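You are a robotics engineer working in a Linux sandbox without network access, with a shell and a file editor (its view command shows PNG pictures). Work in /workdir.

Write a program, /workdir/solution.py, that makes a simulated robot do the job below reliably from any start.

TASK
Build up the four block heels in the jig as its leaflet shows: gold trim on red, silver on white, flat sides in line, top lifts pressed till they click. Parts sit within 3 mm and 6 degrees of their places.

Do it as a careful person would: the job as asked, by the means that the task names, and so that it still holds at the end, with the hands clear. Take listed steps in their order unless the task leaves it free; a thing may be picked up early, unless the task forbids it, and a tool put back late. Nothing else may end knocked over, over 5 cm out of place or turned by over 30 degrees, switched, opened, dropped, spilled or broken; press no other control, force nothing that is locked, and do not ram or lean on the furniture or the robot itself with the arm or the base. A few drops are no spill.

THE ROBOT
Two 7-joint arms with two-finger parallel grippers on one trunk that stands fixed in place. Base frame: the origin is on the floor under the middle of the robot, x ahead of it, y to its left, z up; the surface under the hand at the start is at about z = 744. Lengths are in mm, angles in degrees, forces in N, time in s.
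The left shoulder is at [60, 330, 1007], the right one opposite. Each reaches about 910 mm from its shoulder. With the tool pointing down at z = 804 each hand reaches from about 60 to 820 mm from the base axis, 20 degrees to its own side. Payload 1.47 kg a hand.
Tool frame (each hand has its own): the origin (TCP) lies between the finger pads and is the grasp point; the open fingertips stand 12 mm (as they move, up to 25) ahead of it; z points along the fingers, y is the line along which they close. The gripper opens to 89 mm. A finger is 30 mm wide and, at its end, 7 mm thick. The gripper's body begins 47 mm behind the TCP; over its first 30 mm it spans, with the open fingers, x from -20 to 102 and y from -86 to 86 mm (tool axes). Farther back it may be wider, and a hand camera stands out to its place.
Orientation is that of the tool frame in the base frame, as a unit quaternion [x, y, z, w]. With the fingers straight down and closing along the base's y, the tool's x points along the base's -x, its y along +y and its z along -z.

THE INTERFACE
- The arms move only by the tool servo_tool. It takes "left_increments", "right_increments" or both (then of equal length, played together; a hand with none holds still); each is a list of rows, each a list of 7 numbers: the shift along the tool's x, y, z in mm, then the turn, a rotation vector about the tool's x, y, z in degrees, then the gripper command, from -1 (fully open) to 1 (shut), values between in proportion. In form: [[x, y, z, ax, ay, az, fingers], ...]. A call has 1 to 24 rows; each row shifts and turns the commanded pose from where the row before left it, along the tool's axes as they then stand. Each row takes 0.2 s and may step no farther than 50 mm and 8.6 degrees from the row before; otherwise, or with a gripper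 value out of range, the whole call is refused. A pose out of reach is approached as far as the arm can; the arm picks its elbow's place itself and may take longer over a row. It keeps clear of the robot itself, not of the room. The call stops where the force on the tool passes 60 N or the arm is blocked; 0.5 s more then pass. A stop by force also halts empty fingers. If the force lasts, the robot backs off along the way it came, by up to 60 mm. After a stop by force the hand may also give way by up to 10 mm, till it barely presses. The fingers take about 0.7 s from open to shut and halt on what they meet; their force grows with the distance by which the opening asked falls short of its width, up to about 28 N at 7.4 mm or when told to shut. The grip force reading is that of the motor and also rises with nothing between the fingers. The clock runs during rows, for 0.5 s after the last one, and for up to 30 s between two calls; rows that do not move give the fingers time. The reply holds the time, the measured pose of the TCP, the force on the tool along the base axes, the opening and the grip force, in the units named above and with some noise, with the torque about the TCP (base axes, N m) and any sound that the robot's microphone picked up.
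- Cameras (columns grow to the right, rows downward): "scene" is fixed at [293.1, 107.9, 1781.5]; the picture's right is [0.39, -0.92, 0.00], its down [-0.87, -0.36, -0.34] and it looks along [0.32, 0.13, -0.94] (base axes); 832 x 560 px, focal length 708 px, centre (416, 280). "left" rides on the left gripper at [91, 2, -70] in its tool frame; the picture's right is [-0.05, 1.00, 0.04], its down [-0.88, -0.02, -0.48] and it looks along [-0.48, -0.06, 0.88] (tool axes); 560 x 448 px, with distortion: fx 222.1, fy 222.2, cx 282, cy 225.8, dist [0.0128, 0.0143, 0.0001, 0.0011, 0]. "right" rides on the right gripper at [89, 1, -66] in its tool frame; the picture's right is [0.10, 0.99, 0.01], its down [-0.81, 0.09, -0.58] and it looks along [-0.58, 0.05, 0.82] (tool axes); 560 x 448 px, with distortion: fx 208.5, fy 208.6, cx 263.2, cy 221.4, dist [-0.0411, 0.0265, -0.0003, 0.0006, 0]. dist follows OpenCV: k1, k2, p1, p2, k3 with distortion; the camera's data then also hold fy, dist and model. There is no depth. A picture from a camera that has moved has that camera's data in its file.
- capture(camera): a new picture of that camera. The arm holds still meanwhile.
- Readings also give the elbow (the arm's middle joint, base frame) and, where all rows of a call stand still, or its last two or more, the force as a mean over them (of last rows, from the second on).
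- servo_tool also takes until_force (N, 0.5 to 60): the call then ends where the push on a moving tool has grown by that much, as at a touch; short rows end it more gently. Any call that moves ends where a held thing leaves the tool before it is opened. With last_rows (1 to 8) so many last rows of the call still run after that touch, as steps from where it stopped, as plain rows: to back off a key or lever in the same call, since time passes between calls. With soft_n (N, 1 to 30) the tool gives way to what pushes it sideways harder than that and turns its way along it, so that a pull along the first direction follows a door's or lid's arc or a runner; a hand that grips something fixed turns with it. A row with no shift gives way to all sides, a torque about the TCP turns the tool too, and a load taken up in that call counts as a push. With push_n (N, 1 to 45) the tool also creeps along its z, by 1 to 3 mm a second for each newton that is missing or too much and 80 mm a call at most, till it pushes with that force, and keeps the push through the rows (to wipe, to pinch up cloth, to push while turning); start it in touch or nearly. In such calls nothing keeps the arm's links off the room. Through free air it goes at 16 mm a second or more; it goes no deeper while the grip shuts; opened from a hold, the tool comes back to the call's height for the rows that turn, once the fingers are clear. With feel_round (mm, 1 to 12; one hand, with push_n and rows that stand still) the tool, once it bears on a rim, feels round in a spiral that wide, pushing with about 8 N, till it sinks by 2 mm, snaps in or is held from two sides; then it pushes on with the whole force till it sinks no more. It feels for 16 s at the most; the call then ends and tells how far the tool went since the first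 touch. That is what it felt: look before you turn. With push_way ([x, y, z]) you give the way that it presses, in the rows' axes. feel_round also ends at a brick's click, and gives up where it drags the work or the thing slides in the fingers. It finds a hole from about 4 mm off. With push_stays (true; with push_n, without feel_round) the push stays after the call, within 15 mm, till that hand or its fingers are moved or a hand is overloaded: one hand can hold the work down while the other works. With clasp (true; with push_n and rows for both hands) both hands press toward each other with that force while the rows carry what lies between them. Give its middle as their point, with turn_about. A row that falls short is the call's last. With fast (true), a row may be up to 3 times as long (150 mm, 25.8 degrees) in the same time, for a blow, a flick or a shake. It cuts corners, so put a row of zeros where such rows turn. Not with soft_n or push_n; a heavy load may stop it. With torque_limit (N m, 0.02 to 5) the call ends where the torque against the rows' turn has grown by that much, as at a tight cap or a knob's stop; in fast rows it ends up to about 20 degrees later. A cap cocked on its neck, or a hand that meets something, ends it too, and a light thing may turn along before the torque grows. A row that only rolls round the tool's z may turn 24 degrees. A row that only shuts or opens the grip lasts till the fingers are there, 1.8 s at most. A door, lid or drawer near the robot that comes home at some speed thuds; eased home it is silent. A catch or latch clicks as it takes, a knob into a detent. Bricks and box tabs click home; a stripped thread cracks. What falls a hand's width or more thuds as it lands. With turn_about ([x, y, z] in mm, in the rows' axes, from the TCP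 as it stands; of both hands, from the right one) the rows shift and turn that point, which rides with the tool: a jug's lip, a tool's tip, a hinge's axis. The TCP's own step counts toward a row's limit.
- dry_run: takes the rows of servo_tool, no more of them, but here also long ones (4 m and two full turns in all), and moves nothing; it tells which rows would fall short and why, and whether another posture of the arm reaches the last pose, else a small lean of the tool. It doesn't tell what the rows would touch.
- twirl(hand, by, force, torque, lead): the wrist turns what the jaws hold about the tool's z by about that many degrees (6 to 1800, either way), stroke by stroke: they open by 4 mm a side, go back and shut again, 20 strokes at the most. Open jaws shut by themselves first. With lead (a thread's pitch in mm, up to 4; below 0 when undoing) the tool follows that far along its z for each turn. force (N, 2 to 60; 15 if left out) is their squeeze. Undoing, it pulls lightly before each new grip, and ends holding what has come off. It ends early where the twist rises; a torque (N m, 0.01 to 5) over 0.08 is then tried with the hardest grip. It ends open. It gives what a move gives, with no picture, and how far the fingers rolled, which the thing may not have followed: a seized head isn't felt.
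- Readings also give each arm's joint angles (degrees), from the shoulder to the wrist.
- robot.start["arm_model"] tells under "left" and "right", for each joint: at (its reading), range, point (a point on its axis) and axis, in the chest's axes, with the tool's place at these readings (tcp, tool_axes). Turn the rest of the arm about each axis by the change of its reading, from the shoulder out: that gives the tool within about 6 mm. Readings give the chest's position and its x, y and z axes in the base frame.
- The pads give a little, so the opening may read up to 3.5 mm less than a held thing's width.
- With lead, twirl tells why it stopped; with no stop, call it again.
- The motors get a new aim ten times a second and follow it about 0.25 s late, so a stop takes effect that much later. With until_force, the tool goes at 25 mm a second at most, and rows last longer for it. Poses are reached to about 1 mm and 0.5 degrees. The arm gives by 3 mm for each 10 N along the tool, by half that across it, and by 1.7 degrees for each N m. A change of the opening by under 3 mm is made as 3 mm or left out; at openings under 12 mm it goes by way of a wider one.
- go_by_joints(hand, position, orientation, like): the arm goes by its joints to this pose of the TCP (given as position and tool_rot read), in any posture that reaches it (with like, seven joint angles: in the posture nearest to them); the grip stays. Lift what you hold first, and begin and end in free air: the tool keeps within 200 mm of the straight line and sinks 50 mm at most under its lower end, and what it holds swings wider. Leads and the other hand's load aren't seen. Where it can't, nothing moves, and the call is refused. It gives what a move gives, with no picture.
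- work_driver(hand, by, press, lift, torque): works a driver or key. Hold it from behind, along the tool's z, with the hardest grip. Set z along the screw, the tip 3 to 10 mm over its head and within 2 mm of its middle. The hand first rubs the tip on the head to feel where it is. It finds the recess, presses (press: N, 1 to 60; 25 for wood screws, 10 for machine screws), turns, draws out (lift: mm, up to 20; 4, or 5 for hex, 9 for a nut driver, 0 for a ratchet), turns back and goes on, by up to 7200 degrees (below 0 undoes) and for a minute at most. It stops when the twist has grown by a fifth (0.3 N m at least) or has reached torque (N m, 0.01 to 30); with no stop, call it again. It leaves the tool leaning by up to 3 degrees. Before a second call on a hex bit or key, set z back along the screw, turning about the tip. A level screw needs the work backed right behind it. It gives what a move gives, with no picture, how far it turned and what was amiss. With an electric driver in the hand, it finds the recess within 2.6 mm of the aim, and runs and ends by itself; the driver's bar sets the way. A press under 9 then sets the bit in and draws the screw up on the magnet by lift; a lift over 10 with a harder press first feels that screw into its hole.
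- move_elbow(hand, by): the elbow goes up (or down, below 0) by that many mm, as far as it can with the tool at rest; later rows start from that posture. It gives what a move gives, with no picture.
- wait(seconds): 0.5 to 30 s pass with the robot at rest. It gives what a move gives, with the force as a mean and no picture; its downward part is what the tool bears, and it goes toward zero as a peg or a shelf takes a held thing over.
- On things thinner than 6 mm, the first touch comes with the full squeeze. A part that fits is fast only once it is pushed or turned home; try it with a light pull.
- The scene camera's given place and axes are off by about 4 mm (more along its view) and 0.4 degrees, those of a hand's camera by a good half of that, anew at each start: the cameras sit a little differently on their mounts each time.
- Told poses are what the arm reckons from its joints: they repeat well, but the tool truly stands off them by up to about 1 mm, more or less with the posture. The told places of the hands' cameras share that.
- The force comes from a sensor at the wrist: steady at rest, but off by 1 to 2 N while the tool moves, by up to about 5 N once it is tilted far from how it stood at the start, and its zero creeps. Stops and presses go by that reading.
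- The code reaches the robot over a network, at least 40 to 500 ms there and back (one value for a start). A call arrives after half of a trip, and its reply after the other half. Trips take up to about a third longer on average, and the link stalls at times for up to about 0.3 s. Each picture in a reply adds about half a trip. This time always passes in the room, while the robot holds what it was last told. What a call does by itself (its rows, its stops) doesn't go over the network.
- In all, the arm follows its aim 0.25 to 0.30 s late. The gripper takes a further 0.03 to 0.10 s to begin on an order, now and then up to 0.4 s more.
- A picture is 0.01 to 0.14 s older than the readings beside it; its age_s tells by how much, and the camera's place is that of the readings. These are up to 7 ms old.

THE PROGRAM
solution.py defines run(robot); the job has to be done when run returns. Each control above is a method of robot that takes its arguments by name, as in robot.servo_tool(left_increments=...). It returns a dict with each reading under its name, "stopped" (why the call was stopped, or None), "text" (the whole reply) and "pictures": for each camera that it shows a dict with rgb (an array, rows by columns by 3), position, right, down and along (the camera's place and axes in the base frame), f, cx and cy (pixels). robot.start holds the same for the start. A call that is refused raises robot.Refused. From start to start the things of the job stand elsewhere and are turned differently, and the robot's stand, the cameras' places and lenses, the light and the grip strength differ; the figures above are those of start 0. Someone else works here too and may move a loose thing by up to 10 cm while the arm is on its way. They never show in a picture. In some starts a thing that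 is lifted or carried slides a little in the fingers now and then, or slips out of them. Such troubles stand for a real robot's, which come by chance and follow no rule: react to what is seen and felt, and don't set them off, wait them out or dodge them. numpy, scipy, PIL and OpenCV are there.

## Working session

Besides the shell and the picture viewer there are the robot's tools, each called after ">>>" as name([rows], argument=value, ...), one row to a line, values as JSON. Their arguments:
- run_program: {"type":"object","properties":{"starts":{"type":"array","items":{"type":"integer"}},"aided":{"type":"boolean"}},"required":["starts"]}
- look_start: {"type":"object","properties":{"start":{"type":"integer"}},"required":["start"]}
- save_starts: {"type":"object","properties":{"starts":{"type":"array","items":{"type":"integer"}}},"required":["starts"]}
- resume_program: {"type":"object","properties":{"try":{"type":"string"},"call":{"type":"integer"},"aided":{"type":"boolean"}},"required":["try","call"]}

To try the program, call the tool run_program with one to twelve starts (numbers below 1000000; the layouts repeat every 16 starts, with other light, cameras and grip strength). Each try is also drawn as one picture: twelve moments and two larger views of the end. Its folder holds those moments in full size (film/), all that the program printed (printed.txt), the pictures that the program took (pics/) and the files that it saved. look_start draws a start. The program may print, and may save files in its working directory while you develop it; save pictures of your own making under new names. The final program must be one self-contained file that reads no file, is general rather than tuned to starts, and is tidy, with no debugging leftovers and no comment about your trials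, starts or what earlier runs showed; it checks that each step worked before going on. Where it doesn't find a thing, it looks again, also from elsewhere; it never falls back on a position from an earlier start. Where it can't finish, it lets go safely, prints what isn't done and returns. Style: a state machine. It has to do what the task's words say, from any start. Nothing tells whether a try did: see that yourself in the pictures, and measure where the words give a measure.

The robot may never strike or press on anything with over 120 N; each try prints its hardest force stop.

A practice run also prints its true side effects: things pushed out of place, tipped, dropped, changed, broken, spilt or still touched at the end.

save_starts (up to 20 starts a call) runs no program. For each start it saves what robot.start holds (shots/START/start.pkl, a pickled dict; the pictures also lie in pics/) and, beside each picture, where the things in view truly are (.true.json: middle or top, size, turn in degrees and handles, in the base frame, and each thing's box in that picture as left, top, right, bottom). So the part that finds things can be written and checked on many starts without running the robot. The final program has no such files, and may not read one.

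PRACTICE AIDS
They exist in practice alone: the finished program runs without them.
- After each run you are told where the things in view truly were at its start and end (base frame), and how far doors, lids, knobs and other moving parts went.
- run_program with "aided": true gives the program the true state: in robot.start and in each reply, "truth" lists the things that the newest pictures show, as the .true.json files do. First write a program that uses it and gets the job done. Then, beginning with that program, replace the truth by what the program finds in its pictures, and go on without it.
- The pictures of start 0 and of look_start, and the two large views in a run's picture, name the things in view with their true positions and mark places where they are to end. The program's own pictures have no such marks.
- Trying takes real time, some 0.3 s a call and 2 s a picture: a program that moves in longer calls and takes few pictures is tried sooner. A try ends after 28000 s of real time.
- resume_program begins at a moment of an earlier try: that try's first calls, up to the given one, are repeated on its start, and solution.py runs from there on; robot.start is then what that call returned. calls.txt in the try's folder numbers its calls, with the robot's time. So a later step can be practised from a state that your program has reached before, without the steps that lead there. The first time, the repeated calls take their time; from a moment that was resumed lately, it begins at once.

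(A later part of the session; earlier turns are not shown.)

```bash
cd /workdir && cat src/37_bench.py
```

```text
# ------------------------------------------------------ what is on the bench

SURE_SCORE, SURE_SHARE, SEEN_SHARE = 0.34, 0.64, 0.52
COUNTS = {"tube rack": 1, "lift rack": 1, "keeper": 1, "heel": 4, "tube": 4, "trim": 4, "lift": 4}
TRIM_FOR = {"red": "gold", "white": "silver"}
FALLEN_TILTS = {"heel": ((0, HEEL_SIDE_TILT, 180), range(18, 180, 18)),
                "tube": ((0, 90), (65, 78, 102, 115)),
                "trim": ((0, 90), range(18, 91, 18)),
                "lift": ((90, 180), range(72, 180, 18))}


def clarity(kind):
    """How clearly a kind of part shows its edges; the tubes mirror what is round them."""
    return 0.72 if kind == "tube" else 1.0


def warmth(views, points, percent):
    """How red or golden the warmest few of some points are in most of the best views."""
    return -np.median([np.percentile(sample(view.blueness, view.project(points)), percent)
                       for view in best_views(views, points.mean(0), 5)])


class Bench:
    """What the robot knows of the jig, the parts and the other things."""

    def __init__(self):
        self.scale, self.level = 1.0, ROUGH_LEVEL
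        self.jig, self.labels, self.things = None, [], []
        self.top = np.ones(BENCH_HIGH - BENCH_LOW, np.uint8)
        self.carved = self.clutter = self.top * TALLEST
        self.usual_oddities = 0.0

    def all_of(self, kind):
        return [thing for thing in self.things if thing.kind == kind]

    def lacks(self, kind):
        return len(self.all_of(kind)) < COUNTS[kind]

    def relief(self, without=None):
        things = [thing for thing in self.things if thing is not without]
        return Relief(np.maximum(self.clutter, heights_of(things, self.level)), self.level)

    def screens(self, thing):
        """The bodies that may hide some of a thing."""
        low, high = thing.corners.min(0) - (50, 50, -1), thing.corners.max(0) + 50
        return [other.body for other in self.things if other is not thing
                and np.all((other.corners.max(0) > low) & (other.corners.min(0) < high))]

    def overlaps(self, thing):
        """Whether a thing would reach well into a known one."""
        edges = thing.shape.edges[:, 0]
        core = carry(thing.pose, (edges + edges.mean(0)) / 2)
        return any(shape.holds(carry(inverse(pose), core)).mean() > 0.1
                   for shape, pose in self.screens(thing))

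    def nest(self, number):
        return self.jig.pose @ shift(y=(1.5 - number) * NEST_PITCH * self.scale)

    # The jig.

    def set_jig(self, values):
        self.scale, self.level = values[4], values[2] - JIG_THICKNESS * values[4]
        self.jig = Thing("jig", self.scale, upright(values[:3], values[3]))
        self.things = [self.jig]

    def find_jig(self, views):
        grid = level_grid(BENCH_LOW, BENCH_HIGH, 4, self.level + JIG_THICKNESS / 2)
        grey = blend(views, grid, lambda view: (1 - view.mat) * (np.abs(view.blueness) < 0.35))
        offsets = np.vstack([offsets_within(15, 2.5) + Z * z for z in range(-20, 25, 4)])
        found = []
        for plate, scale in itertools.product(oblongs(grey, grid, 350, 110, 2),
                                              np.arange(0.9, 1.16, 0.05)):
            near = best_views(views, place_of(plate), 3)
            poses = [plate @ turn(Z * yaw) @ shift(6) for yaw in (-2, 0, 2, 178, 180, 182)]
            if len(near) > 1:
                score, pose = search(near, SHAPES["jig"].scaled(scale), poses, offsets)[0]
                found.append((score, [*place_of(pose), yaw_of(pose), scale]))
        if not found or max(found)[0] < 0.28:
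            raise Trouble("the jig is not in sight")
        self.set_jig(max(found)[1])

    def calibrate(self, views, mount_errors):
        """Fit the jig's place and size together with how the cameras sit on their mounts."""
        def sightings(values):
            self.set_jig(values)
            for error, part in zip(mount_errors, values[5:].reshape(-1, 6)):
                error[:] = part
            return [(view, *self.jig.body) for view in views]

        adjust(sightings, [*self.jig.place, yaw_of(self.jig.pose), self.scale,
                           *np.ravel(mount_errors)],
               [6, 6, 12, 1, 0.03] + [2, 2, 3, 0.25, 0.25, 0.25] * 2, (7, 5, 4, 3, 2, 2))

    def read_labels(self, views):
        """The labels of the red nests are red."""
        rim = self.scale * np.array([(x, y, 0) for y in (-18, 18)
                                     for x in np.linspace(LABEL_X[0] + 2, LABEL_X[1] - 2, 4)])
        redness = [warmth(views, carry(self.nest(k), rim), 40) for k in range(4)]
        note("hue", "labels", np.round(redness, 2))
        self.labels = ["red" if red > np.median(redness) else "white" for red in redness]

    # The other things.

    def carve(self, views):
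        """Map the bench top and how high things may stand: it is free where the mat shows."""
        grid = level_grid(BENCH_LOW + 1.5, BENCH_HIGH, 4, self.level)
        heights = np.full(grid.shape[:2], TALLEST, np.uint8)
        for height in (0, 1, 6, 12, 18, 25, 32, 40, 50, 60, 75, 90, 110, 130, 150, 175, 200):
            points, shown, bare = grid[heights == TALLEST] + Z * height, 0, 0
            for view in views:
                pixels = view.project(points)
                shown = shown + view.shows(pixels)
                bare = bare + (view.shows(pixels) & (sample(view.mat, pixels) > 0.5))
            free = (bare > 1) | ((bare > 0) & (shown < 4) & (height > 0))
            heights[heights == TALLEST] = np.where(free, height, TALLEST)
        self.carved = np.kron(heights, np.ones((4, 4), np.uint8))
        mat = cv2.findNonZero(grown(np.uint8(self.carved == 0), -10))
        if mat is None:
            raise Trouble("the bench is not in sight")
        self.top = cv2.fillConvexPoly(np.zeros_like(self.carved), cv2.convexHull(mat), 1)
        self.map_clutter()

    def map_clutter(self):
        """Map what stands there besides the known things; the wide ones are leaning leaflets."""
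        heights = self.carved
        heights[(self.top == 0) | (grown(heights_of(self.things, self.level), 5) > 0)] = 0
        leaflets = grown(grown(np.uint8(heights > 40), -50), 75) > 0
        slopes = np.where(leaflets, 2 * np.cumsum(leaflets & (heights > 0), 0), TALLEST)
        tall = grown(grown(np.uint8((heights > 100) & ~leaflets), -6), 26)
        heights = grown(grown(np.uint8(np.minimum(heights, slopes)), -9), 11)
        self.clutter = np.maximum(heights, tall * TALLEST)

    def oddities(self, views):
        """A map of the edges that no known thing accounts for, with cells of 4 mm."""
        bodies = [carry(thing.pose, body) for thing in self.things[1:]
                  for body in thing.shape.bodies]

        @functools.cache
        def odd_edges(view):
            odd = np.float32((view.edge_maps.max(0) > 0.42) & ~view.cover(bodies, 3))
            for pixel in edge_pixels(view, *self.jig.body)[1]:
                cv2.circle(odd, np.round(pixel).astype(int), 4, 0, -1)
            return cv2.GaussianBlur(odd, (0, 0), 3)

        grids = [level_grid(BENCH_LOW, BENCH_HIGH, 4, self.level + z) for z in (6, 20, 34, 48)]
        maps = [blend(views, grid, odd_edges, lambda odd: cv2.blur(odd, (3, 3))) for grid in grids]
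        odd = cv2.GaussianBlur(np.max(maps, 0), (0, 0), 1.8)
        return np.maximum(odd - 0.5 * ring(odd, 10)[-2], 0) * self.top[cells_of(grids[0])]

    def odd_spots(self, views, point, span):
        """The places round a point where most has changed since the first survey."""
        grid = level_grid(BENCH_LOW, BENCH_HIGH, 4, self.level)
        nearness = 1 / (1 + ((grid - point)[..., :2] ** 2).sum(2) / span ** 2)
        change = np.float32((self.oddities(views) - 0.8 * self.usual_oddities) * nearness)
        return [grid[at] for at in peaks(change, 5 + span / 60, 5, 0.03)]

    # The parts.

    def match(self, kind, views, poses, reach, askew=False):
        """The score and the thing that fit the pictures best near some poses, if any does."""
        thing = Thing(kind, self.scale, poses[0])
        views, screens = best_views(views, thing.place, 5), self.screens(thing)
        if len(views) < 2:
            return None
        rocking = 8 if askew else 3 if kind == "lift" else 0.1
        leeway = 3, 3, 2 if askew else 0.5, rocking, rocking, 10
        guesses = search(views[:4], thing.shape, poses, offsets_within(reach, 1.5))
        fits = [refit(views, thing.shape, pose, leeway, (3, 2, 2), screens)
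                for _, pose in guesses[:25 if askew else 6]]
        fits = [pose for pose, share in fits if share > SURE_SHARE * clarity(kind)]
        for score, pose in search(views, thing.shape, fits, np.zeros((1, 3)), screens):
            thing.pose = pose
            if score > SURE_SCORE * clarity(kind) - 0.04 * askew and not self.overlaps(thing):
                thing.colour = self.colour_of(thing, views)
                return score - 0.04 * askew, thing
        return None

    def colour_of(self, thing, views):
        """A gold plate that glares white still shows its colour in its hole."""
        if thing.kind == "heel":
            flank = carry(thing.pose, circle(HEEL_TOP, HEEL_HEIGHT / 4) * self.scale)
            return "red" if warmth(views, flank, 25) > 0.55 else "white"
        if thing.kind == "trim":
            face = carry(thing.pose, offsets_within(12, 1) + Z * TRIM_HEIGHT * self.scale)
            return "gold" if warmth(views, face, 5) > 0.4 else "silver"
        return None

    def match_oblongs(self, kind, views, layer, fallen=False):
        """The matches of a long thing among the oblongs of its colour."""
        width, length, height = np.ptp(SHAPES[kind].corners, axis=0) * self.scale
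        grid = level_grid(BENCH_LOW, BENCH_HIGH, 4, self.level + height)
        image = blend(views, grid, lambda view: np.float32(layer(view))) * self.top[cells_of(grid)]
        for top in oblongs(image, grid, length, width, 3):
            poses = [top @ upright(-Z * height, yaw) for yaw in range(-2, 3)]
            yield self.match(kind, views, poses, 8)
            if fallen:
                props = [shift(z=z) @ turn(X * pitch + Y * roll) for z, pitch, roll
                         in itertools.product(range(6, 36, 6), range(-6, 7, 2), (0, 25, -25))]
                yield self.match(kind, views, [a @ b for a in poses for b in props], 8, askew=True)

    def rests(self, kind):
        """The ways in which a part lies at the origin, grouped by the height of its top."""
        if kind != "lift":
            return [(HEIGHTS[kind], [np.eye(4)])]
        tilted = [shift(z=9.5 * self.scale) @ turn(LIFT_TILT * carry(turn(Z * way), Y))
                  for way in (180, 93, -93, 45, -45, 0)]
        racked = shift(z=LIFT_RACK[2] * self.scale)
        overturned = shift(z=LIFT_HEIGHT * self.scale) @ turn(180 * X)
        return [(15.0, tilted), (LIFT_RACK[2] + LIFT_HEIGHT, [racked]), (LIFT_HEIGHT, [overturned])]

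    def match_rounds(self, kind, views):
        """The matches of a heel or a trim plate at dark holes, or of a lift at black spots."""
        parts = [thing for thing in self.things if thing.kind in HEIGHTS]
        taken = grown(heights_of(parts, self.level), 5) | grown(self.clutter, -30)
        for height, rests in self.rests(kind):
            grid = level_grid(BENCH_LOW, BENCH_HIGH, 2, self.level + height * self.scale)
            if kind == "lift":
                marks, reach = blend(views, grid, lambda view: view.blackness, blots), 12
            else:
                marks, reach = blend(views, grid, lambda view: view.shade, holes), 4
            for at in peaks(marks * (self.top * (taken == 0))[cells_of(grid)], 12, 24, 0.2):
                poses = [upright((*grid[at][:2], self.level), yaw) @ shift(*-5 * rest[:2, 2]) @ rest
                         for yaw in range(0, 360, 15) for rest in rests]
                yield self.match(kind, views, poses, reach)

    def match_fallen(self, kind, views, spot):
        """The matches of a part that rests or leans anyhow on whatever there is round a spot."""
        heights = heights_of(self.things, self.level)[cells_of(spot + offsets_within(18, 1))]
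        floors = self.level + np.flatnonzero(np.bincount(heights) > 120)
        ways = range(90, 270, 10) if kind == "tube" else range(0, 360, 20)
        spins = [0] if kind == "tube" else range(0, 360, 90)
        shape = SHAPES[kind].scaled(self.scale)
        for floor, askew in itertools.product(floors, (False, True)):
            rests = [shape.grounded(turn(Y * tilt) @ turn(Z * spin))
                     for tilt in FALLEN_TILTS[kind][askew] for spin in spins]
            poses = [upright((*spot[:2], floor), way) @ rest for way in ways for rest in rests]
            yield self.match(kind, views, poses, 15, askew)

    def racked_tubes(self):
        """The tubes as they stand in a full rack."""
        feet = [self.scale * np.array([0, hole * TUBE_PITCH, TUBE_OVER_BENCH - TUBE_LENGTH])
                for hole in np.arange(-1.5, 2)]
        return [Thing("tube", self.scale, rack.pose @ shift(*foot))
                for rack in self.all_of("tube rack") for foot in feet]

    def tube_mouth(self, view, point):
        """Where the top of an upright tube is seen from near by at a point; None if it is not."""
        spot, contrast = dark_spot(view, point, (TUBE_BORE + 0.3) * self.scale)
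        return spot if contrast > 0.3 and norm(view.eye - point) < view.focal[0] else None

    def find(self, kind, views, spots=()):
        """Add the best matches of a kind till all are known; at the spots one may have fallen."""
        if not self.lacks(kind):
            return
        if kind == "keeper":
            matches = self.match_oblongs(kind, views, lambda view: view.blueness > 0.3, bool(spots))
        elif "rack" in kind:
            matches = self.match_oblongs(kind, views, lambda view: view.wood)
        elif kind == "tube":
            matches = [(1, tube) for tube in self.racked_tubes()
                       if not self.overlaps_kin(tube) and self.see_again(tube, views)]
        else:
            matches = self.match_rounds(kind, views)
        ranked = [(score - norm(thing.place - self.jig.place) / 3000, thing)
                  for score, thing in filter(None, matches)]
        for rank, spot in enumerate(spots if kind in FALLEN_TILTS else ()):
            ranked += [(score - norm(thing.place - self.jig.place) / 3000 - 0.02 * (rank + 1), thing)
                       for score, thing in filter(None, self.match_fallen(kind, views, spot))]
        for _, thing in sorted(ranked, key=lambda match: -match[0]):
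            if self.lacks(kind) and not self.overlaps_kin(thing):
                self.things.append(thing)
        if kind == "tube rack":
            self.things += self.racked_tubes()
        self.map_clutter()

    def overlaps_kin(self, thing):
        """Whether one of its kind is known at a thing's place."""
        width = np.ptp(thing.shape.corners[:, 0])
        return any(norm((other.place - thing.place)[:2]) < 0.7 * width
                   for other in self.all_of(thing.kind))

    def see_again(self, thing, views, reach=6, yaws=(0, -8, 8)):
        """Bring a thing's pose up to date; tells whether it is still about where it was."""
        if thing.kind == "tube" and tilt_of(thing.pose) < 15:
            top = carry(thing.pose, Z * TUBE_LENGTH * self.scale)
            mouths = [self.tube_mouth(view, top) for view in best_views(views, top, 3)]
            mouths = [mouth for mouth in mouths if mouth is not None]
            thing.pose = shift(*np.mean(mouths or [top], 0) - top) @ thing.pose
            note("seen", thing, thing.pose, len(mouths), views[-1])
            return bool(mouths)
        screens, offsets = self.screens(thing), offsets_within(reach, 0.75)
        ends = carry(thing.pose, thing.shape.bodies[0])
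        if not any(view.shows(view.project(ends), 12).any() for view in views):
            offsets = np.outer(np.arange(-reach, reach + 0.1, 0.75), thing.pose[:3, 0])
        poses = [moved_to(turn(Z * yaw) @ thing.pose, thing.place) for yaw in yaws]
        _, pose = search(views, thing.shape, poses, offsets, screens)[0]
        rocking = 2 if 15 < tilt_of(pose) < 60 else 0.05
        leeway = 1.5, 1.5, 0.05 + rocking / 20, rocking, rocking, 5
        pose, share = refit(views, thing.shape, pose, leeway, (3, 2, 2), screens)
        note("seen", thing, pose, share, views[-1])
        if share < SEEN_SHARE * clarity(thing.kind):
            return False
        thing.pose = pose
        return True

    def see_flat_sides(self, lift, trim, view):
        """Bring up to date how a lift and the plate under it are turned, from their flat side."""
        place = lift.place
        if not self.see_again(lift, [view], 5):
            return False
        edge = Shape(1.5).add_mark(np.array([(-TRIM_RADIUS, y, 0) for y in (-14, 14)]),
                                   closed=False).scaled(self.scale)
        under = -Z * TRIM_HEIGHT * self.scale
        _, pose = search([view], edge, [lift.pose @ upright(under, yaw) for yaw in range(-20, 21)],
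                         np.outer(np.arange(-2, 2.1, 0.2), lift.pose[:3, 0]))[0]
        pose, share = refit([view], edge, pose, (1, 1, 0.01, 0.01, 0.01, 5), (2, 2))
        note("seen", trim, pose, share, view)
        trim.pose = moved_to(pose if share > 0.8 else trim.pose, place + under)
        lift.pose = moved_to(lift.pose, place)
        return True
```

```bash
cd /workdir && cat src/40_arm.py src/50_grasp.py
```

```text
# ------------------------------------------------------------------- arms

TOOL_DOWN = np.diag([1.0, -1.0, -1.0, 1.0])
LEAST_HOLD = 4.0
WIDEST_SWING = 70, 90, 180, 90, 110, 90, 150
WRIST_ROLLS = np.radians(np.arange(-110, 111))
WRIST_SIDES = np.column_stack([np.cos(WRIST_ROLLS), np.sin(WRIST_ROLLS)])
JOINT_POINTS = 75 * unit(box_points([((-1, 1),) * 3], 0.7))


class Arm:
    """One arm with its gripper and camera; readings is shared by both arms."""

    def __init__(self, robot, side, readings):
        self.robot, self.side, self.readings = robot, side, readings
        self.model = robot.start["arm_model"][side]
        self.chest = np.array(robot.start["chest position"])
        points, axes, tool = self.chain(np.zeros(7))
        self.shoulder, self.sense = points[1], np.sign(axes[0][2])
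        self.upper_arm, self.forearm = (points[3] - points[1])[::2], (points[5] - points[3])[::2]
        self.wrist_offset, self.hand_length = np.abs(place_of(tool) - points[5])[::2]
        self.mount_error = np.zeros(6)
        self.camera = inverse(self.pose) @ View(robot.start["pictures"][side], np.zeros(6)).pose
        self.aim, self.grip, self.tare = self.pose, -1.0, np.zeros(3)
        self.hold, self.clicks = None, 0

    @property
    def pose(self):
        pose = shift(*self.readings[self.side + "_position"])
        pose[:3, :3] = Rotation.from_quat(self.readings[self.side + "_tool_rot"]).as_matrix()
        return pose

    @property
    def gap(self):
        return self.readings[self.side + "_finger_gap"]

    @property
    def holding(self):
        return self.hold is not None and self.gap > LEAST_HOLD

    @property
    def force(self):
        return self.readings[self.side + "_force"] - self.tare

    @property
    def joints(self):
        return np.array(self.readings[self.side + "_joint angles"])

    def chain(self, joints):
        """The joints' points and axes, and the tool's pose, at these joint angles."""
        motion, points, axes = shift(*self.chest), [], []
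        for angle, at, point, axis in zip(joints, *map(self.model.get, ("at", "point", "axis"))):
            points.append(carry(motion, point))
            axes.append(motion[:3, :3] @ axis)
            pivot = shift(*point)
            motion = motion @ pivot @ turn(unit(axis) * (angle - at)) @ inverse(pivot)
        tool = shift(*self.model["tcp"])
        tool[:3, :3] = np.transpose(self.model["tool_axes"])
        return np.array(points), np.array(axes), motion @ tool

    def posture(self, pose):
        """Elbow-up joint angles for a pose, and how much farther the arm could stretch.

        The wrist lies beside the tool's axis, on the side where its hinge fits the forearm.
        """
        down = pose[:3, 2]
        neck = place_of(pose) - self.hand_length * down - self.shoulder
        ahead = unit(np.cross(down, (-neck[1], neck[0], 0)))
        left = np.cross(ahead, down)
        outward, hinge = WRIST_SIDES @ (ahead, left), WRIST_SIDES @ (left, -ahead)
        x, y, z = (neck - self.wrist_offset * outward).T
        span, swing = np.sqrt(x * x + y * y + z * z), np.arctan2(y, x)
        upper, fore = norm(self.upper_arm), norm(self.forearm)
        near, far = (np.arccos(np.clip((a * a + span * span - b * b) / (2 * a * span), -1, 1))
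                     for a, b in ((upper, fore), (fore, upper)))
        shoulder = np.arccos(z / span) - near - math.atan2(*self.upper_arm)
        pitch = np.arccos(z / span) + far - math.atan2(*self.forearm)
        along = np.column_stack([np.sin(pitch) * np.cos(swing), np.sin(pitch) * np.sin(swing),
                                 np.cos(pitch)])
        misfit = np.abs((along * hinge).sum(1))
        k = np.argmin(misfit + 0.1 * np.abs(WRIST_ROLLS))
        across = np.array([-math.sin(swing[k]), math.cos(swing[k]), 0])
        joints = np.degrees([swing[k], shoulder[k], 0, pitch[k] - shoulder[k],
                             math.atan2(np.cross(across, hinge[k]) @ along[k], across @ hinge[k]),
                             math.atan2(along[k] @ outward[k], along[k] @ down),
                             math.atan2(-outward[k] @ pose[:3, 1], outward[k] @ pose[:3, 0])])
        joints[::2] *= self.sense
        return joints, upper + fore - span[k] if misfit[k] < 0.07 else -1.0

    def reaches(self, pose, spare=14):
        joints, stretch = self.posture(pose)
        return (stretch > spare and abs(joints[6]) < 168 and abs(joints[4]) < 100
                and -30 < joints[5] < 150 and joints[3] < 160)

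    def bulk(self, pose, gap):
        """Points all over the hand, the wrist and the forearm with the tool at a pose."""
        points, axes, _ = self.chain(self.posture(pose)[0])
        back = axes[4] * np.sign(axes[4] @ (points[3] - points[5]))
        hand = hand_points(round(gap), tuple(place_of(self.camera)))
        return np.vstack([carry(pose, hand)]
                         + [points[5] + length * back + JOINT_POINTS for length in (0, 110, 220)])

    def azimuth(self, point):
        return bearing(point[:2] - self.shoulder[:2])

    def call(self, control, **arguments):
        reply = getattr(self.robot, control)(**arguments)
        self.readings.update(reply)
        self.clicks += bool(re.search("heard:.*(snap|click)", reply["text"]))
        return reply

    def rows(self, rows, **options):
        rows = [[*map(float, row), self.grip] for row in rows]
        return self.call("servo_tool", **{self.side + "_increments": rows}, **options)

    def swing(self, pose, joints, halvings=3):
        """Go to a pose and a posture by the joints; a wide or refused swing is halved."""
        if np.all(np.abs(joints - self.joints) < WIDEST_SWING) or not halvings:
            try:
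                return self.swing_once(pose, joints)
            except self.robot.Refused as refusal:
                if not halvings:
                    raise Trouble(f"the {self.side} arm finds no way") from refusal
        middle = (self.joints + joints) / 2
        self.swing(self.chain(middle)[2], middle, halvings - 1)
        return self.swing(pose, joints, halvings - 1)

    def swing_once(self, pose, joints):
        reply = self.call("go_by_joints", hand=self.side, position=place_of(pose).tolist(),
                          orientation=Rotation.from_matrix(pose[:3, :3]).as_quat().tolist(),
                          like=joints.tolist())
        if reply["stopped"] or norm(place_of(self.pose - pose)) > 8:
            self.aim = self.pose
            raise Trouble(f"the {self.side} arm was stopped on its way: {reply['stopped']}")
        self.aim, self.tare = pose, self.tare + self.force

    def slide(self, pose, stride=30.0, pause=0, **options):
        """Go to a pose along a straight line; returns the last reply."""
        start = self.aim
        way, twist = place_of(pose) - place_of(start), turn_of(inverse(start) @ pose)
        count = max(1, math.ceil(norm(way) / stride), math.ceil(norm(twist) / 7))
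        rows = [[*(way / count) @ (start @ turn(twist * k / count))[:3, :3], *twist / count]
                for k in range(count)] + [[0] * 6] * pause
        self.aim = pose
        for first in range(0, len(rows), 24):
            reply = self.rows(rows[first:first + 24], **options)
            if reply["stopped"]:
                gone = (place_of(self.pose) - place_of(start)) @ unit(way)
                self.aim = moved_to(start, place_of(start) + gone * unit(way))
                if norm(twist) > 0.5 or norm(place_of(self.aim) - place_of(self.pose)) > 3:
                    self.aim = self.pose
                break
        return reply

    def nudge(self, way, **options):
        return self.slide(shift(*way) @ self.aim, **options)

    def close_in(self, pose, heights):
        """Come down to a pose by stages, making up for each miss; False if it meets something."""
        for height in heights:
            if self.slide(shift(z=height) @ pose, 4, until_force=5)["stopped"]:
                return False
            miss, twist = place_of(self.pose - self.aim), turn_of(inverse(self.aim) @ self.pose)
            self.aim = shift(*miss[:2] / 2) @ self.aim @ turn(twist / 2)
        return True

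    def sink_to(self, z, stride=1.5):
        """Go straight down to a height, or till the tool touches."""
        self.nudge(Z * (z - self.aim[2, 3]), stride=stride, until_force=4)

    def press(self, force):
        """Press straight down till it clicks or the force is reached.

        A pressing arm strains outward, so each step draws it in by what the wrist feels.
        """
        inward = unit((self.shoulder - place_of(self.pose)) * (1, 1, 0))
        start, clicks = self.aim, self.clicks
        for _ in range(30):
            self.nudge(-2.5 * Z + 0.6 * inward + 0.12 * self.force * (1, 1, 0), pause=1)
            if self.clicks > clicks or self.force[2] > force or place_of(start - self.pose)[2] > 8:
                break
        self.slide(start, 4)

    def feel_round(self, width, force):
        """Feel round on a rim for the way down."""
        self.rows([[0] * 6] * 2, push_n=force, feel_round=width,
                  push_way=(-Z @ self.aim[:3, :3]).tolist())
        self.ease()

    def ease(self):
        """Give way till the tool hardly bears on anything."""
        for _ in range(12):
            self.aim = self.pose
            if norm(self.force) < 1.8:
                break
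            self.nudge(self.force * (0.15, 0.15, 0.35), stride=4, pause=1)

    def open_to(self, gap):
        self.grip = float(np.clip(1 - 2 * gap / FULL_GAP, -1, 1))
        return self.rows([[0] * 6] * 2)

    def picture(self):
        view = View(self.robot.capture(camera=self.side)["pictures"][self.side], self.mount_error)
        view.mask_hand(view.told @ inverse(self.camera), self.gap)
        return view


# ---------------------------------------------------------- choosing grasps

CARRYING, TIPPING, SEATING = range(3)
LEANS = (0, 8, -8, 16, -16, 25, -25, LIFT_TILT, -LIFT_TILT)
CORNER_HOLDS = ((0, 0), (0, 11), (0, -11), (15, -6.5), (-15, 6.5), (30, -2), (-30, 2),
                *itertools.product((45, 55, 62), (-1, 3, 7)))
GRIP_POINTS = {"heel": [(-2, 0, 24)], "keeper": [(0, y, 12) for y in (0, 105, -105)],
               "tube": [(0, 0, TUBE_LENGTH - 6)], "trim": [(0, 0, 4)], "lift": [(0, 0, 4)]}
RELAY_COST, DEAD_END_COST = 6, 40


@dataclasses.dataclass
class Grasp:
    """The tool's pose in a part's frame, the part's width there, and what the hold is good for."""

    tool: np.ndarray
    width: float
    opening: float
    cost: float
    good_for: int = SEATING
    on_floor: bool = False


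@dataclasses.dataclass
class Plan:
    """An arm takes a part so and brings it to a goal, which is its seat if the plan is final."""

    arm: Arm
    grasp: Grasp
    goal: np.ndarray
    final: bool


def pinch(point, yaw, lean, width, inset=7.0):
    """The tool's pose with the edge of its fingertips through a point.

    When the tool leans, the point lies inset from the fingertips' lower corner.
    """
    aside = np.sign(lean) * (FINGER_HALF_WIDTH - inset)
    return upright(point, yaw) @ turn(-Y * lean) @ shift(aside, 0, tip_reach(width)) @ TOOL_DOWN


def usual_grasps(kind, scale):
    """The ways of holding a part from its upper side."""
    if kind == "tube":
        width, top = 2 * TUBE_RADIUS * scale, TUBE_LENGTH * scale
        return [Grasp(pinch(Z * (top - 13 + abs(lean) / 9), yaw, lean, width, 13), width, 21,
                      abs(lean) / 20) for yaw in range(0, 360, 20) for lean in LEANS[:8]]
    if kind == "keeper":
        width = KEEPER_WIDTH * scale
        return [Grasp(shift(0, gap * NEST_PITCH * scale, 5 + abs(roll) / 6) @ turn(Y * roll)
                      @ pinch((0, 0, 0), yaw, 0, width), width, width + spare,
                      1.5 * abs(gap) + abs(roll) / 4 + 4 / spare, CARRYING if roll else SEATING)
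                for yaw, gap, roll, spare in itertools.product(
                    (90, -90), (0, 1, -1), (0, 6, -6, 12, -12, 18, -18), (12, 6))]
    width = 2 * scale * {"heel": 19.0, "trim": TRIM_RADIUS, "lift": 16.2}[kind]
    grasps = []
    for yaw, lean, spare in itertools.product((0, 90, 180, 270), LEANS, (14, 7)):
        height = {"heel": 26 * scale, "trim": 1.8 + abs(lean) / 8.5, "lift": 1.8}[kind]
        if kind != "trim" or height < 5:
            grasps.append(Grasp(pinch(Z * height, yaw, lean, width), width, width + spare,
                                abs(lean) / (10 if kind == "trim" else 25) + 4 / spare))
        if kind == "lift":
            grasps.append(Grasp(pinch(Z * 4.5, yaw, lean, width, 3), width, width + spare,
                                abs(lean) / 25 + 4 / spare + 2))
    return grasps


def bite(points):
    """How wide a part is between the pads, and how likely it is to slip from them.

    The points lie all over its edges, in the tool's axes and from its fingertips.
    """
    depths = np.minimum(FINGER_HALF_WIDTH - np.abs(points[:, 0]), -points[:, 2])
    held, near = points[depths > 1.5], points[depths > -4]
    if len(held) < 4 or np.ptp(near[:, 1]) > np.ptp(held[:, 1]) + 2.5:
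        return 0.0, math.inf
    width = np.ptp(held[:, 1])
    one, other = (held[np.abs(held[:, 1] - end) < 0.5, ::2]
                  for end in (held[:, 1].min(), held[:, 1].max()))
    slant = np.linalg.norm(one[:, None] - other, axis=2).min() / max(width, 1)
    return width, np.ptp(near[:, 1]) - width + 8 * slant if slant < 0.55 else math.inf


def makeshift_grasps(part, scale):
    """The ways of taking a part as it lies, mostly between the fingertips' corners."""
    axes = part.pose[:3, :3]
    outline = np.vstack([part.corners, carry(part.pose, part.shape.edges[:, 0])])
    heading = bearing(axes[:, 2]) if 15 < tilt_of(part.pose) < 165 else yaw_of(part.pose)
    grasps = []
    for point, yaw, (lean, aside) in itertools.product(GRIP_POINTS[part.kind], range(0, 360, 10),
                                                       CORNER_HOLDS):
        frame = upright(carry(part.pose, scale * np.array(point)), heading + yaw)
        local = carry(inverse(frame), outline)
        low, high = local.min(0), local.max(0)
        tips = aside, (low[1] + high[1]) / 2, max(low[2] + 1.2, -14 if part.kind == "lift" else -8)
        width, risk = bite(carry(inverse(pinch(tips, 0, lean, 0, 0)), local) - Z * tip_reach(0))
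        closing = np.abs(frame[:3, 1] @ axes)[:2]
        square = (norm(closing) if part.kind == "tube" else closing.max()) > 0.98
        good_for = (SEATING if part.kind == "tube" and lean > 50 else TIPPING) if square else CARRYING
        grasps += [Grasp(inverse(part.pose) @ frame @ pinch(tips, 0, lean, width, 0), width,
                         width + spare, 3 + risk + abs(lean) / 25 + (abs(aside) > 10) + 4 / spare,
                         good_for, on_floor=tips[2] < low[2] + 2)
                   for spare in (14, 7) if math.isfinite(risk) and high[1] - low[1] < width + 7 < 77]
    return grasps


def strain(arm, tool, gaps, relief, least=1):
    """How awkward a pose of the tool is; infinite where it is out of reach or has no room."""
    if not (arm.reaches(tool, 5) and arm.reaches(shift(z=60) @ tool, 8)):
        return math.inf
    room = min(relief.room(arm.bulk(tool, gap)) for gap in gaps)
    if room < least:
        return math.inf
    joints, stretch = arm.posture(tool)
    return (4 / max(room, 0.5) + (180 - tilt_of(tool)) / 40 + (joints[6] / 170) ** 2
            + (joints[4] / 80) ** 2 + (joints[5] < 14) + 12 / stretch + 1.5 * max(14 - stretch, 0))


class Planner:
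    """Finds the next move of one part: into its seat, or to where it is easier to take.

    A toppled part is tipped up by a quarter turn at a time; only a tube needs no tipping.
    """

    def __init__(self, bench, arms, part, seat):
        self.bench, self.arms, self.part, self.seat = bench, arms, part, seat
        self.relief = bench.relief(without=part)
        self.toppled = tilt_of(part.pose) > 60 and part.kind != "tube"

    def lying_cost(self, arm, grasp, pose, least=1):
        return grasp.cost + strain(arm, pose @ grasp.tool, (grasp.opening, grasp.width),
                                   self.relief, least)

    def seating(self, arm, grasp):
        """The cost and the pose of the easiest way round in which the part can be seated."""
        step = {"tube": 30, "keeper": 180}.get(self.part.kind, 360)
        above = shift(z={"keeper": 45, "tube": 15, "lift": 8}.get(self.part.kind, 1))
        seats = [self.seat @ turn(Z * yaw) for yaw in range(0, 360, step)]
        costs = [1.5 * strain(arm, above @ seat @ grasp.tool, [grasp.width + 8], self.relief)
                 if grasp.good_for == SEATING else math.inf for seat in seats]
        return min(costs), seats[np.argmin(costs)]

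    def tipping(self, arm, grasp):
        """The cost and the pose of the easiest place at which the part can be set down tipped."""
        least, best = math.inf, None
        for cost, pose in self.tipped_stopovers if grasp.good_for >= TIPPING else ():
            if cost + 1 > least or arm.bulk(pose @ grasp.tool, grasp.width)[:, 2].min() < self.bench.level:
                break
            cost += strain(arm, pose @ grasp.tool, [grasp.opening], self.relief, 3)
            if cost < least:
                least, best = cost, pose
        return least, best

    def tipped_stopovers(self):
        """Where the part could rest a quarter turn nearer to upright; nowhere if it lies askew."""
        kind, pose, tilt = self.part.kind, self.part.pose, tilt_of(self.part.pose)
        if tilt > 170:
            return self.stopovers(turn(-Y * (HEEL_SIDE_TILT if kind == "heel" else 87)))[:600]
        if abs(tilt - 94) < 14:
            hinge = unit(np.cross(pose[:3, 2], Z))
            return self.stopovers(turn(hinge * (tilt - LIFT_TILT * (kind != "heel"))) @ pose)[:600]
        return []

    def stopovers(self, attitude):
        """The costs and the poses in which the part could lie so on the mat, the handiest first."""
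        if self.part.kind == "lift" and tilt_of(attitude) < 15:
            attitude = turn(-Y * LIFT_TILT)
        rest = self.part.shape.grounded(attitude)
        spots = level_grid(BENCH_LOW, BENCH_HIGH, 15, self.bench.level).reshape(-1, 3)
        spots = spots[grown(self.bench.top, -60)[cells_of(spots)] > 0]
        detours = (np.linalg.norm(spots - self.part.place, axis=1) / 250
                   + np.linalg.norm(spots - place_of(self.seat), axis=1) / 170)
        outline = carry(rest, self.part.shape.edges[::3, 0]) * [1, 1, 0] + 3 * Z
        found = []
        for yaw in range(0, 360, 10 if self.part.kind == "keeper" else 30):
            rooms = self.relief.room(spots[:, None] + carry(turn(Z * yaw), outline))
            found += [(detour + 30 / room, spot, yaw)
                      for spot, detour, room in zip(spots, detours, rooms) if room >= 12]
        found.sort(key=lambda item: item[0])
        return [(cost, upright(spot, yaw) @ rest) for cost, spot, yaw in found[:400] + found[400::7]]

    def resting_place(self, arm, grasp):
        """Where the arm can lay the part down as it holds it."""
        poses = (pose for _, pose in self.stopovers(self.part.pose)
                 if math.isfinite(self.lying_cost(arm, grasp, pose, 5)))
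        return next(poses, self.part.pose)

    def best(self):
        """The cheapest plan, if there is any."""
        part, scale = self.part, self.bench.scale
        holds = list(itertools.product(
            self.arms, usual_grasps(part.kind, scale) + makeshift_grasps(part, scale)))
        picks = np.array([self.lying_cost(*hold, part.pose) for hold in holds])
        ending = self.tipping if self.toppled else self.seating
        endings, goals = zip(*(ending(*hold) for hold in holds))
        k = np.argmin(picks + endings)
        least, plan = picks[k] + endings[k], Plan(*holds[k], goals[k], not self.toppled)

        stopovers = self.stopovers(part.pose)[:1500]
        seconds = sorted((ending + grasp.cost, k)
                         for k, (ending, (arm, grasp)) in enumerate(zip(endings, holds))
                         for _, pose in stopovers[:1] if math.isfinite(ending)
                         and arm.bulk(pose @ grasp.tool, grasp.width)[:, 2].min() > self.bench.level)
        for cost, pose in stopovers:
            if cost + RELAY_COST + picks.min() + min(*endings, DEAD_END_COST) >= least:
                break
            onward = min([DEAD_END_COST] + [self.lying_cost(*holds[k], pose, 3) + endings[k]
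                                            for _, k in seconds[:8]])
            for k in np.argsort(picks)[:4]:
                total = cost + picks[k] + self.lying_cost(*holds[k], pose) + onward
                if total < least:
                    least, plan = total, Plan(*holds[k], pose, False)
        note("cost", round(least, 1))
        return plan if math.isfinite(least) else None

    def shove(self):
        """An arm and the poses of its shut fingers that swing an end of the keeper off the jig."""
        pose, half = self.part.pose, KEEPER_LENGTH / 2 * self.bench.scale
        side = np.sign((self.part.place - self.bench.jig.place) @ pose[:3, 0])
        least, best = math.inf, None
        for arm, end, yaw, push in itertools.product(self.arms, (1, -1), (0, 180), (32, 24, 16)):
            stops = [pose @ pinch((side * out, end * (half + off), 3), yaw, 0, 0)
                     for out, off in ((9, 13), (9, 4), (9 + push, 4 - push))]
            swung = (pose @ shift(y=-end * (half + push + 3))
                     @ turn(-Z * side * end * math.degrees(push / half / 2)) @ shift(0, end * half, 3))
            cost = sum(strain(arm, stop, [0], self.relief) for stop in stops) + 100 / push
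            if cost < least and self.relief.room(carry(swung, self.part.shape.edges[:, 0])) >= 0:
                least, best = cost, (arm, stops)
        return best
```

```bash
cd /workdir && cat src/60_move.py; sed -n 1,230p src/70_job.py
```

```text
# ------------------------------------------------- moving about and looking

class Hands:
    """Both arms: one works over the bench while the other waits at its side."""

    def __init__(self, robot, bench):
        readings = dict(robot.start)
        self.arms = [Arm(robot, side, readings) for side in ("left", "right")]
        self.bench = bench

    @property
    def clicks(self):
        return sum(arm.clicks for arm in self.arms)

    def way_is_clear(self, arm, stops, relief, load):
        def room(pose):
            points = np.vstack([arm.bulk(pose, arm.gap), carry(pose, load)])
            return relief.room(points - 12 * Z)

        needed = min(18, room(stops[0]) - 4, room(stops[-1]) - 4)
        postures = [arm.joints] + [arm.posture(stop)[0] for stop in stops[1:]]
        return all(room(arm.chain(joints)[2]) >= max(needed, 0)
                   for start, end in zip(postures, postures[1:])
                   for joints in np.linspace(start, end, 3 + int(np.abs(end - start).max() / 2))[1:-1])

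    def raised(self, arm, pose, height, load):
        """The pose with all of the hand over a height, drawn in as far as the reach asks."""
        lowest = np.vstack([arm.bulk(pose, arm.gap), carry(pose, load)])[:, 2].min()
        pose = shift(z=max(0, self.bench.level + height - lowest)) @ pose
        for _ in range(20):
            if arm.posture(pose)[1] < 8:
                pose = shift(*10 * unit((arm.shoulder - place_of(pose))[:2])) @ pose
        return pose

    def travel(self, arm, pose, held=None):
        """Bring a hand to a pose by the lowest clear way."""
        relief = self.bench.relief(without=held)
        load = carry(arm.hold, held.shape.edges[::2, 0]) if held else np.zeros((1, 3))
        for height in (0, 70, 100, 140, 200, TALLEST + 25):
            stops = [arm.pose] + [self.raised(arm, end, height, load) for end in (arm.pose, pose)]
            stops = [stop for stop, then in zip(stops[1:], stops[2:] + [pose])
                     if min(norm(place_of(stop - other)) for other in (then, stops[0])) > 5]
            if self.way_is_clear(arm, [arm.pose, *stops, pose], relief, load):
                break
        for stop in stops + [pose]:
            arm.swing(stop, arm.posture(stop)[0])

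    def park(self, arm):
        side = np.sign(arm.shoulder[1])
        pose = upright(arm.shoulder + (90, 350 * side, 75), 75 * side) @ TOOL_DOWN
        if norm(place_of(arm.pose - pose)) > 30:
            self.travel(arm, pose)

    def go(self, arm, pose, held=None):
        for other in self.arms:
            if other is not arm:
                self.park(other)
        self.travel(arm, pose, held)

    def nearest(self, point):
        """The arm that gets at a point best; the one that is out already has a lead."""
        return min(self.arms, key=lambda arm: norm(point - arm.shoulder)
                   + 0.15 * norm(point - place_of(arm.pose)))

    def look(self, arm, point, distance, spin=0, lean=0, held=None):
        """A picture of a point, from as near the wished side as the arm can get."""
        relief = self.bench.relief(without=held)
        changes = itertools.product((0, 40, 80, 130, 190), range(-lean, 45 - lean, 5), (0, 25, -25, 50, -50))
        for farther, leaner, turned in sorted(changes, key=lambda c: np.abs(c) @ (1, 3, 2)):
            pose = (upright(point, arm.azimuth(point)) @ turn(-Y * (lean + leaner))
                    @ turn(Z * (spin + turned)) @ shift(z=distance + farther) @ TOOL_DOWN)
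            if arm.reaches(pose) and relief.room(arm.bulk(pose, arm.gap) - 25 * Z) >= 26:
                self.go(arm, pose, held)
                return arm.picture()
        raise Trouble(f"the {arm.side} hand cannot look at {np.round(point)}")

    def survey(self, aside):
        """Pictures of the whole bench, from over everything that stands on it."""
        views, height = [], ROUGH_LEVEL + TALLEST + 40
        for arm in self.arms:
            if self.bench.jig is None and arm.pose[2, 3] < height:
                arm.nudge(Z * (height - arm.pose[2, 3]))
        for arm, columns in zip(self.arms, ((160, 400, 640), (-320, -80))):
            for k, y in enumerate(columns):
                for x in (450, 740)[::(-1) ** k]:
                    eye = np.array([x, y]) - aside
                    pose = turn(Z * arm.azimuth(eye)) @ turn(-Y * 24) @ TOOL_DOWN
                    point = *(eye - place_of(pose @ arm.camera)[:2]), height
                    self.go(arm, moved_to(pose, point))
                    views.append(arm.picture())
        return views


# ------------------------------------------------------------------ the job

@dataclasses.dataclass
class Fit:
    """How a kind of part goes in.

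    Its seat lies so high over the jig's plate.  At mouth over the seat it meets its
    counterpart, and at release over the seat it is let go.  It is lowered aside of its
    seat, toward the nests' open side, and in the end pressed with so many newtons.  It is
    straightened if it is out of line by more than twist.
    """

    seat: float
    mouth: float
    release: float = 0.0
    aside: float = 0.0
    press: float = 0.0
    twist: float = 180.0


FITS = {"heel": Fit(0, 8, aside=1.5, twist=3),
        "keeper": Fit(0, PIN_HEIGHT, release=13, press=8),
        "tube": Fit(TUBE_TOP - TUBE_LENGTH, TUBE_LENGTH + HEEL_HEIGHT - TUBE_TOP, release=12),
        "trim": Fit(HEEL_HEIGHT, TUBE_TOP - HEEL_HEIGHT, twist=2.5),
        "lift": Fit(HEEL_HEIGHT + TRIM_HEIGHT, LIFT_PIN - 1, press=50, twist=2.5)}
SURVEY_SHIFTS = (0, 0), (70, 90), (-30, -90), (45, -40)
MOST_TROUBLES = 10


class Step:
    """One part's place in the leaflet's order."""

    def __init__(self, kind, nest):
        self.kind, self.nest, self.fit = kind, nest, FITS[kind]
        self.part, self.pressed, self.done = None, False, False
        self.troubles = self.moves = self.straightenings = self.clicks_before = 0
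        self.survey_shifts = itertools.cycle(SURVEY_SHIFTS)

    def __str__(self):
        return self.kind if self.kind == "keeper" else f"{self.kind} {self.nest + 1}"


class Job:
    """The state machine: each state is a method that returns the next state."""

    def __init__(self, robot):
        self.robot, self.bench = robot, Bench()
        self.hands = Hands(robot, self.bench)
        self.steps = [Step(kind, nest) for kind in FITS for nest in range(COUNTS[kind])]
        self.step, self.arm, self.views = self.steps[0], self.hands.arms[0], []
        self.plan = self.origin = self.lost_at = self.crooked = None
        self.tries = 0

    def run(self):
        state = self.survey
        while state:
            try:
                state = state()
            except (Trouble, self.robot.Refused) as trouble:
                print(f"{self.step}: {trouble}")
                self.step.troubles += 1
                state = self.recover if self.step.troubles < MOST_TROUBLES + 2 else self.finish
        undone = [str(step) for step in self.steps if not step.done]
        print("Not done: " + ", ".join(undone) if undone else "All four heels are built up.")

    # What the states share.

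    @property
    def part(self):
        return self.step.part

    def seat(self):
        bench = self.bench
        if self.step.kind == "keeper":
            return bench.jig.pose @ shift(PIN_X * bench.scale)
        return bench.nest(self.step.nest) @ shift(z=self.step.fit.seat * bench.scale)

    def planner(self):
        return Planner(self.bench, self.hands.arms, self.part, self.seat())

    def loose_parts(self):
        """The known parts that would do for this step, the one at hand first."""
        label = self.bench.labels[self.step.nest]
        colour = {"heel": label, "trim": TRIM_FOR[label]}.get(self.step.kind)
        built_in = [step.part for step in self.steps if step.done]
        parts = [part for part in self.bench.all_of(self.step.kind)
                 if part.colour == colour and part not in built_in]
        return sorted(parts, key=lambda part: (part is not self.part, -part.place[1]))

    def see_held(self, view, carried):
        """Bring the part's pose in the fingers up to date; on its way it may have slid down."""
        arm, part = self.arm, self.part
        pose = view.tool @ arm.hold
        if carried and part.kind != "tube":
            slid = [shift(z=-depth) @ pose for depth in np.arange(0, 14, 0.5)]
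            scores = [edge_scores(view, part.shape, lower, offsets_within(0.5, 0.5)).max()
                      + 0.1 * (lower is slid[0]) for lower in slid]
            pose = slid[np.argmax(scores)]
        leeway = 1.5, 1, 0.3 if carried else 0.03, 0.5, 3, 0.01 if part.kind == "tube" else 4
        axes = turn(Z * bearing(np.cross(view.tool[:3, 1], Z)))
        pose, share = refit([view], part.shape, pose, leeway, axes=axes)
        note("held", part, pose, share, view)
        if share > 0.45:
            part.pose, arm.hold = pose, inverse(view.tool) @ pose
        return share > 0.45 or part.kind == "tube"

    def inspect(self, point):
        """Look at a spot from three sides for the part that is missing."""
        bench, kind, arm = self.bench, self.step.kind, self.hands.nearest(point)
        point, distance = np.append(point[:2], bench.level), {"tube": 110, "keeper": 190}.get(kind, 150)
        views = [self.hands.look(arm, point, distance, spin) for spin in (-100, 0, 100)]
        note("lost", views, point)
        bench.find(kind, views, bench.odd_spots(views, point, 80))
        if not bench.lacks(kind):
            self.step.part = bench.all_of(kind)[-1]

    # The states.

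    def survey(self):
        """Look over the bench and find the jig."""
        self.views = self.hands.survey(next(self.step.survey_shifts))
        self.bench.find_jig(self.views)
        self.bench.calibrate(self.views, [arm.mount_error for arm in self.hands.arms])
        self.bench.carve(self.views)
        return self.measure_jig

    def measure_jig(self):
        """Look at the jig closely with both hands, and read its labels."""
        bench = self.bench
        for arm in reversed(self.hands.arms):
            point = min((place_of(bench.nest(k)) for k in (0.5, 2.5)),
                        key=lambda point: norm(point - arm.shoulder))
            self.views += [self.hands.look(arm, point, 125, spin, lean)
                           for spin, lean in ((-100, 0), (0, 30), (0, 0), (100, 0))]
        bench.calibrate(self.views, [arm.mount_error for arm in self.hands.arms])
        bench.read_labels(self.views)
        return self.find_parts

    def find_parts(self):
        """Find the racks and the parts in the pictures taken so far."""
        bench = self.bench
        bench.carve(self.views)
        for kind in COUNTS:
            bench.find(kind, self.views)
        bench.usual_oddities = bench.oddities(self.views)
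        self.views, self.lost_at = [], bench.jig.place
        return self.choose

    def choose(self):
        """Take up the leaflet's next step, and plan its part's next move."""
        waiting = [step for step in self.steps if not step.done]
        if not waiting or max(waiting[0].troubles, waiting[0].moves / 2) >= MOST_TROUBLES:
            return self.finish
        self.step, self.plan = waiting[0], None
        self.step.moves += 1
        if not self.loose_parts():
            return self.sweep
        for part in self.loose_parts():
            self.step.part = part
            self.plan = self.planner().best()
            if self.plan:
                self.arm = self.plan.arm
                return self.approach
        if self.step.kind == "keeper":
            return self.shove
        raise Trouble("no hand can get at the part")

    def shove(self):
        """Swing the keeper off the jig's edge, so that a finger fits between them."""
        way = self.planner().shove()
        if not way:
            raise Trouble("no hand can get at the part")
        self.arm, (start, *stops) = way
        self.hands.go(self.arm, shift(z=60) @ start)
        self.arm.open_to(0)
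        if not (self.bench.see_again(self.part, [self.arm.picture()], 2, [0])
                and self.arm.close_in(start, (20, 0))):
            raise Trouble("the part is not where it was")
        for stop in stops:
            self.arm.slide(stop, 3, until_force=8)
        self.arm.nudge(3 * unit(place_of(start - stops[0])))
        self.arm.nudge(Z * 60, stride=10)
        return self.search

    def approach(self):
        """Bring the open fingers round the part, looking at it on the way."""
        arm, part, grasp = self.arm, self.part, self.plan.grasp
        if part.kind == "keeper" and not self.bench.see_again(
                part, [self.hands.look(arm, part.place, 160)]):
            raise Trouble("the part is not where it was")
        self.hands.go(arm, shift(z=60) @ part.pose @ grasp.tool)
        arm.open_to(grasp.opening)
        for heights in ([28], [14, 5, 0]):
            if not self.bench.see_again(part, [arm.picture()]):
                raise Trouble("the part is not where it was")
            tool = part.pose @ grasp.tool
            if not arm.close_in(tool, heights) and place_of(arm.pose - tool)[2] > 2.5:
                raise Trouble("the fingers met something")
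        if grasp.on_floor:
            arm.sink_to(tool[2, 3] - 6, 1)
            arm.nudge(Z * (0.6 + tip_reach(grasp.width) - tip_reach(grasp.opening)))
        return self.grip

    def grip(self):
        """Shut the fingers, see how the part sits in them, and lift it."""
        arm, part, grasp = self.arm, self.part, self.plan.grasp
        arm.open_to(0)
        least = LEAST_HOLD if grasp.good_for < SEATING else max(grasp.width - 4.5, LEAST_HOLD)
        if not least < arm.gap < grasp.opening - 2:
            arm.open_to(grasp.opening)
            raise Trouble("the fingers did not get the part")
        self.origin, self.tries = part.pose, 0
        arm.hold = inverse(arm.pose) @ part.pose
        arm.hold[1, 3] = inverse(grasp.tool)[1, 3]
        self.see_held(arm.picture(), carried=False)
        if arm.nudge(Z * 60, stride=8)["stopped"] or not arm.holding:
            raise Trouble("the part did not come along")
        return self.carry_over if self.plan.final else self.put_down

    def put_down(self):
        """Set the part down on the mat."""
        arm, part, plan = self.arm, self.part, self.plan
        tool = plan.goal @ plan.grasp.tool
        self.hands.go(arm, shift(z=45) @ tool, part)
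        arm.sink_to(tool[2, 3] - 6, 3)
        arm.open_to(plan.grasp.opening)
        part.pose, arm.hold = plan.goal, None
        arm.nudge(Z * 60, stride=12)
```

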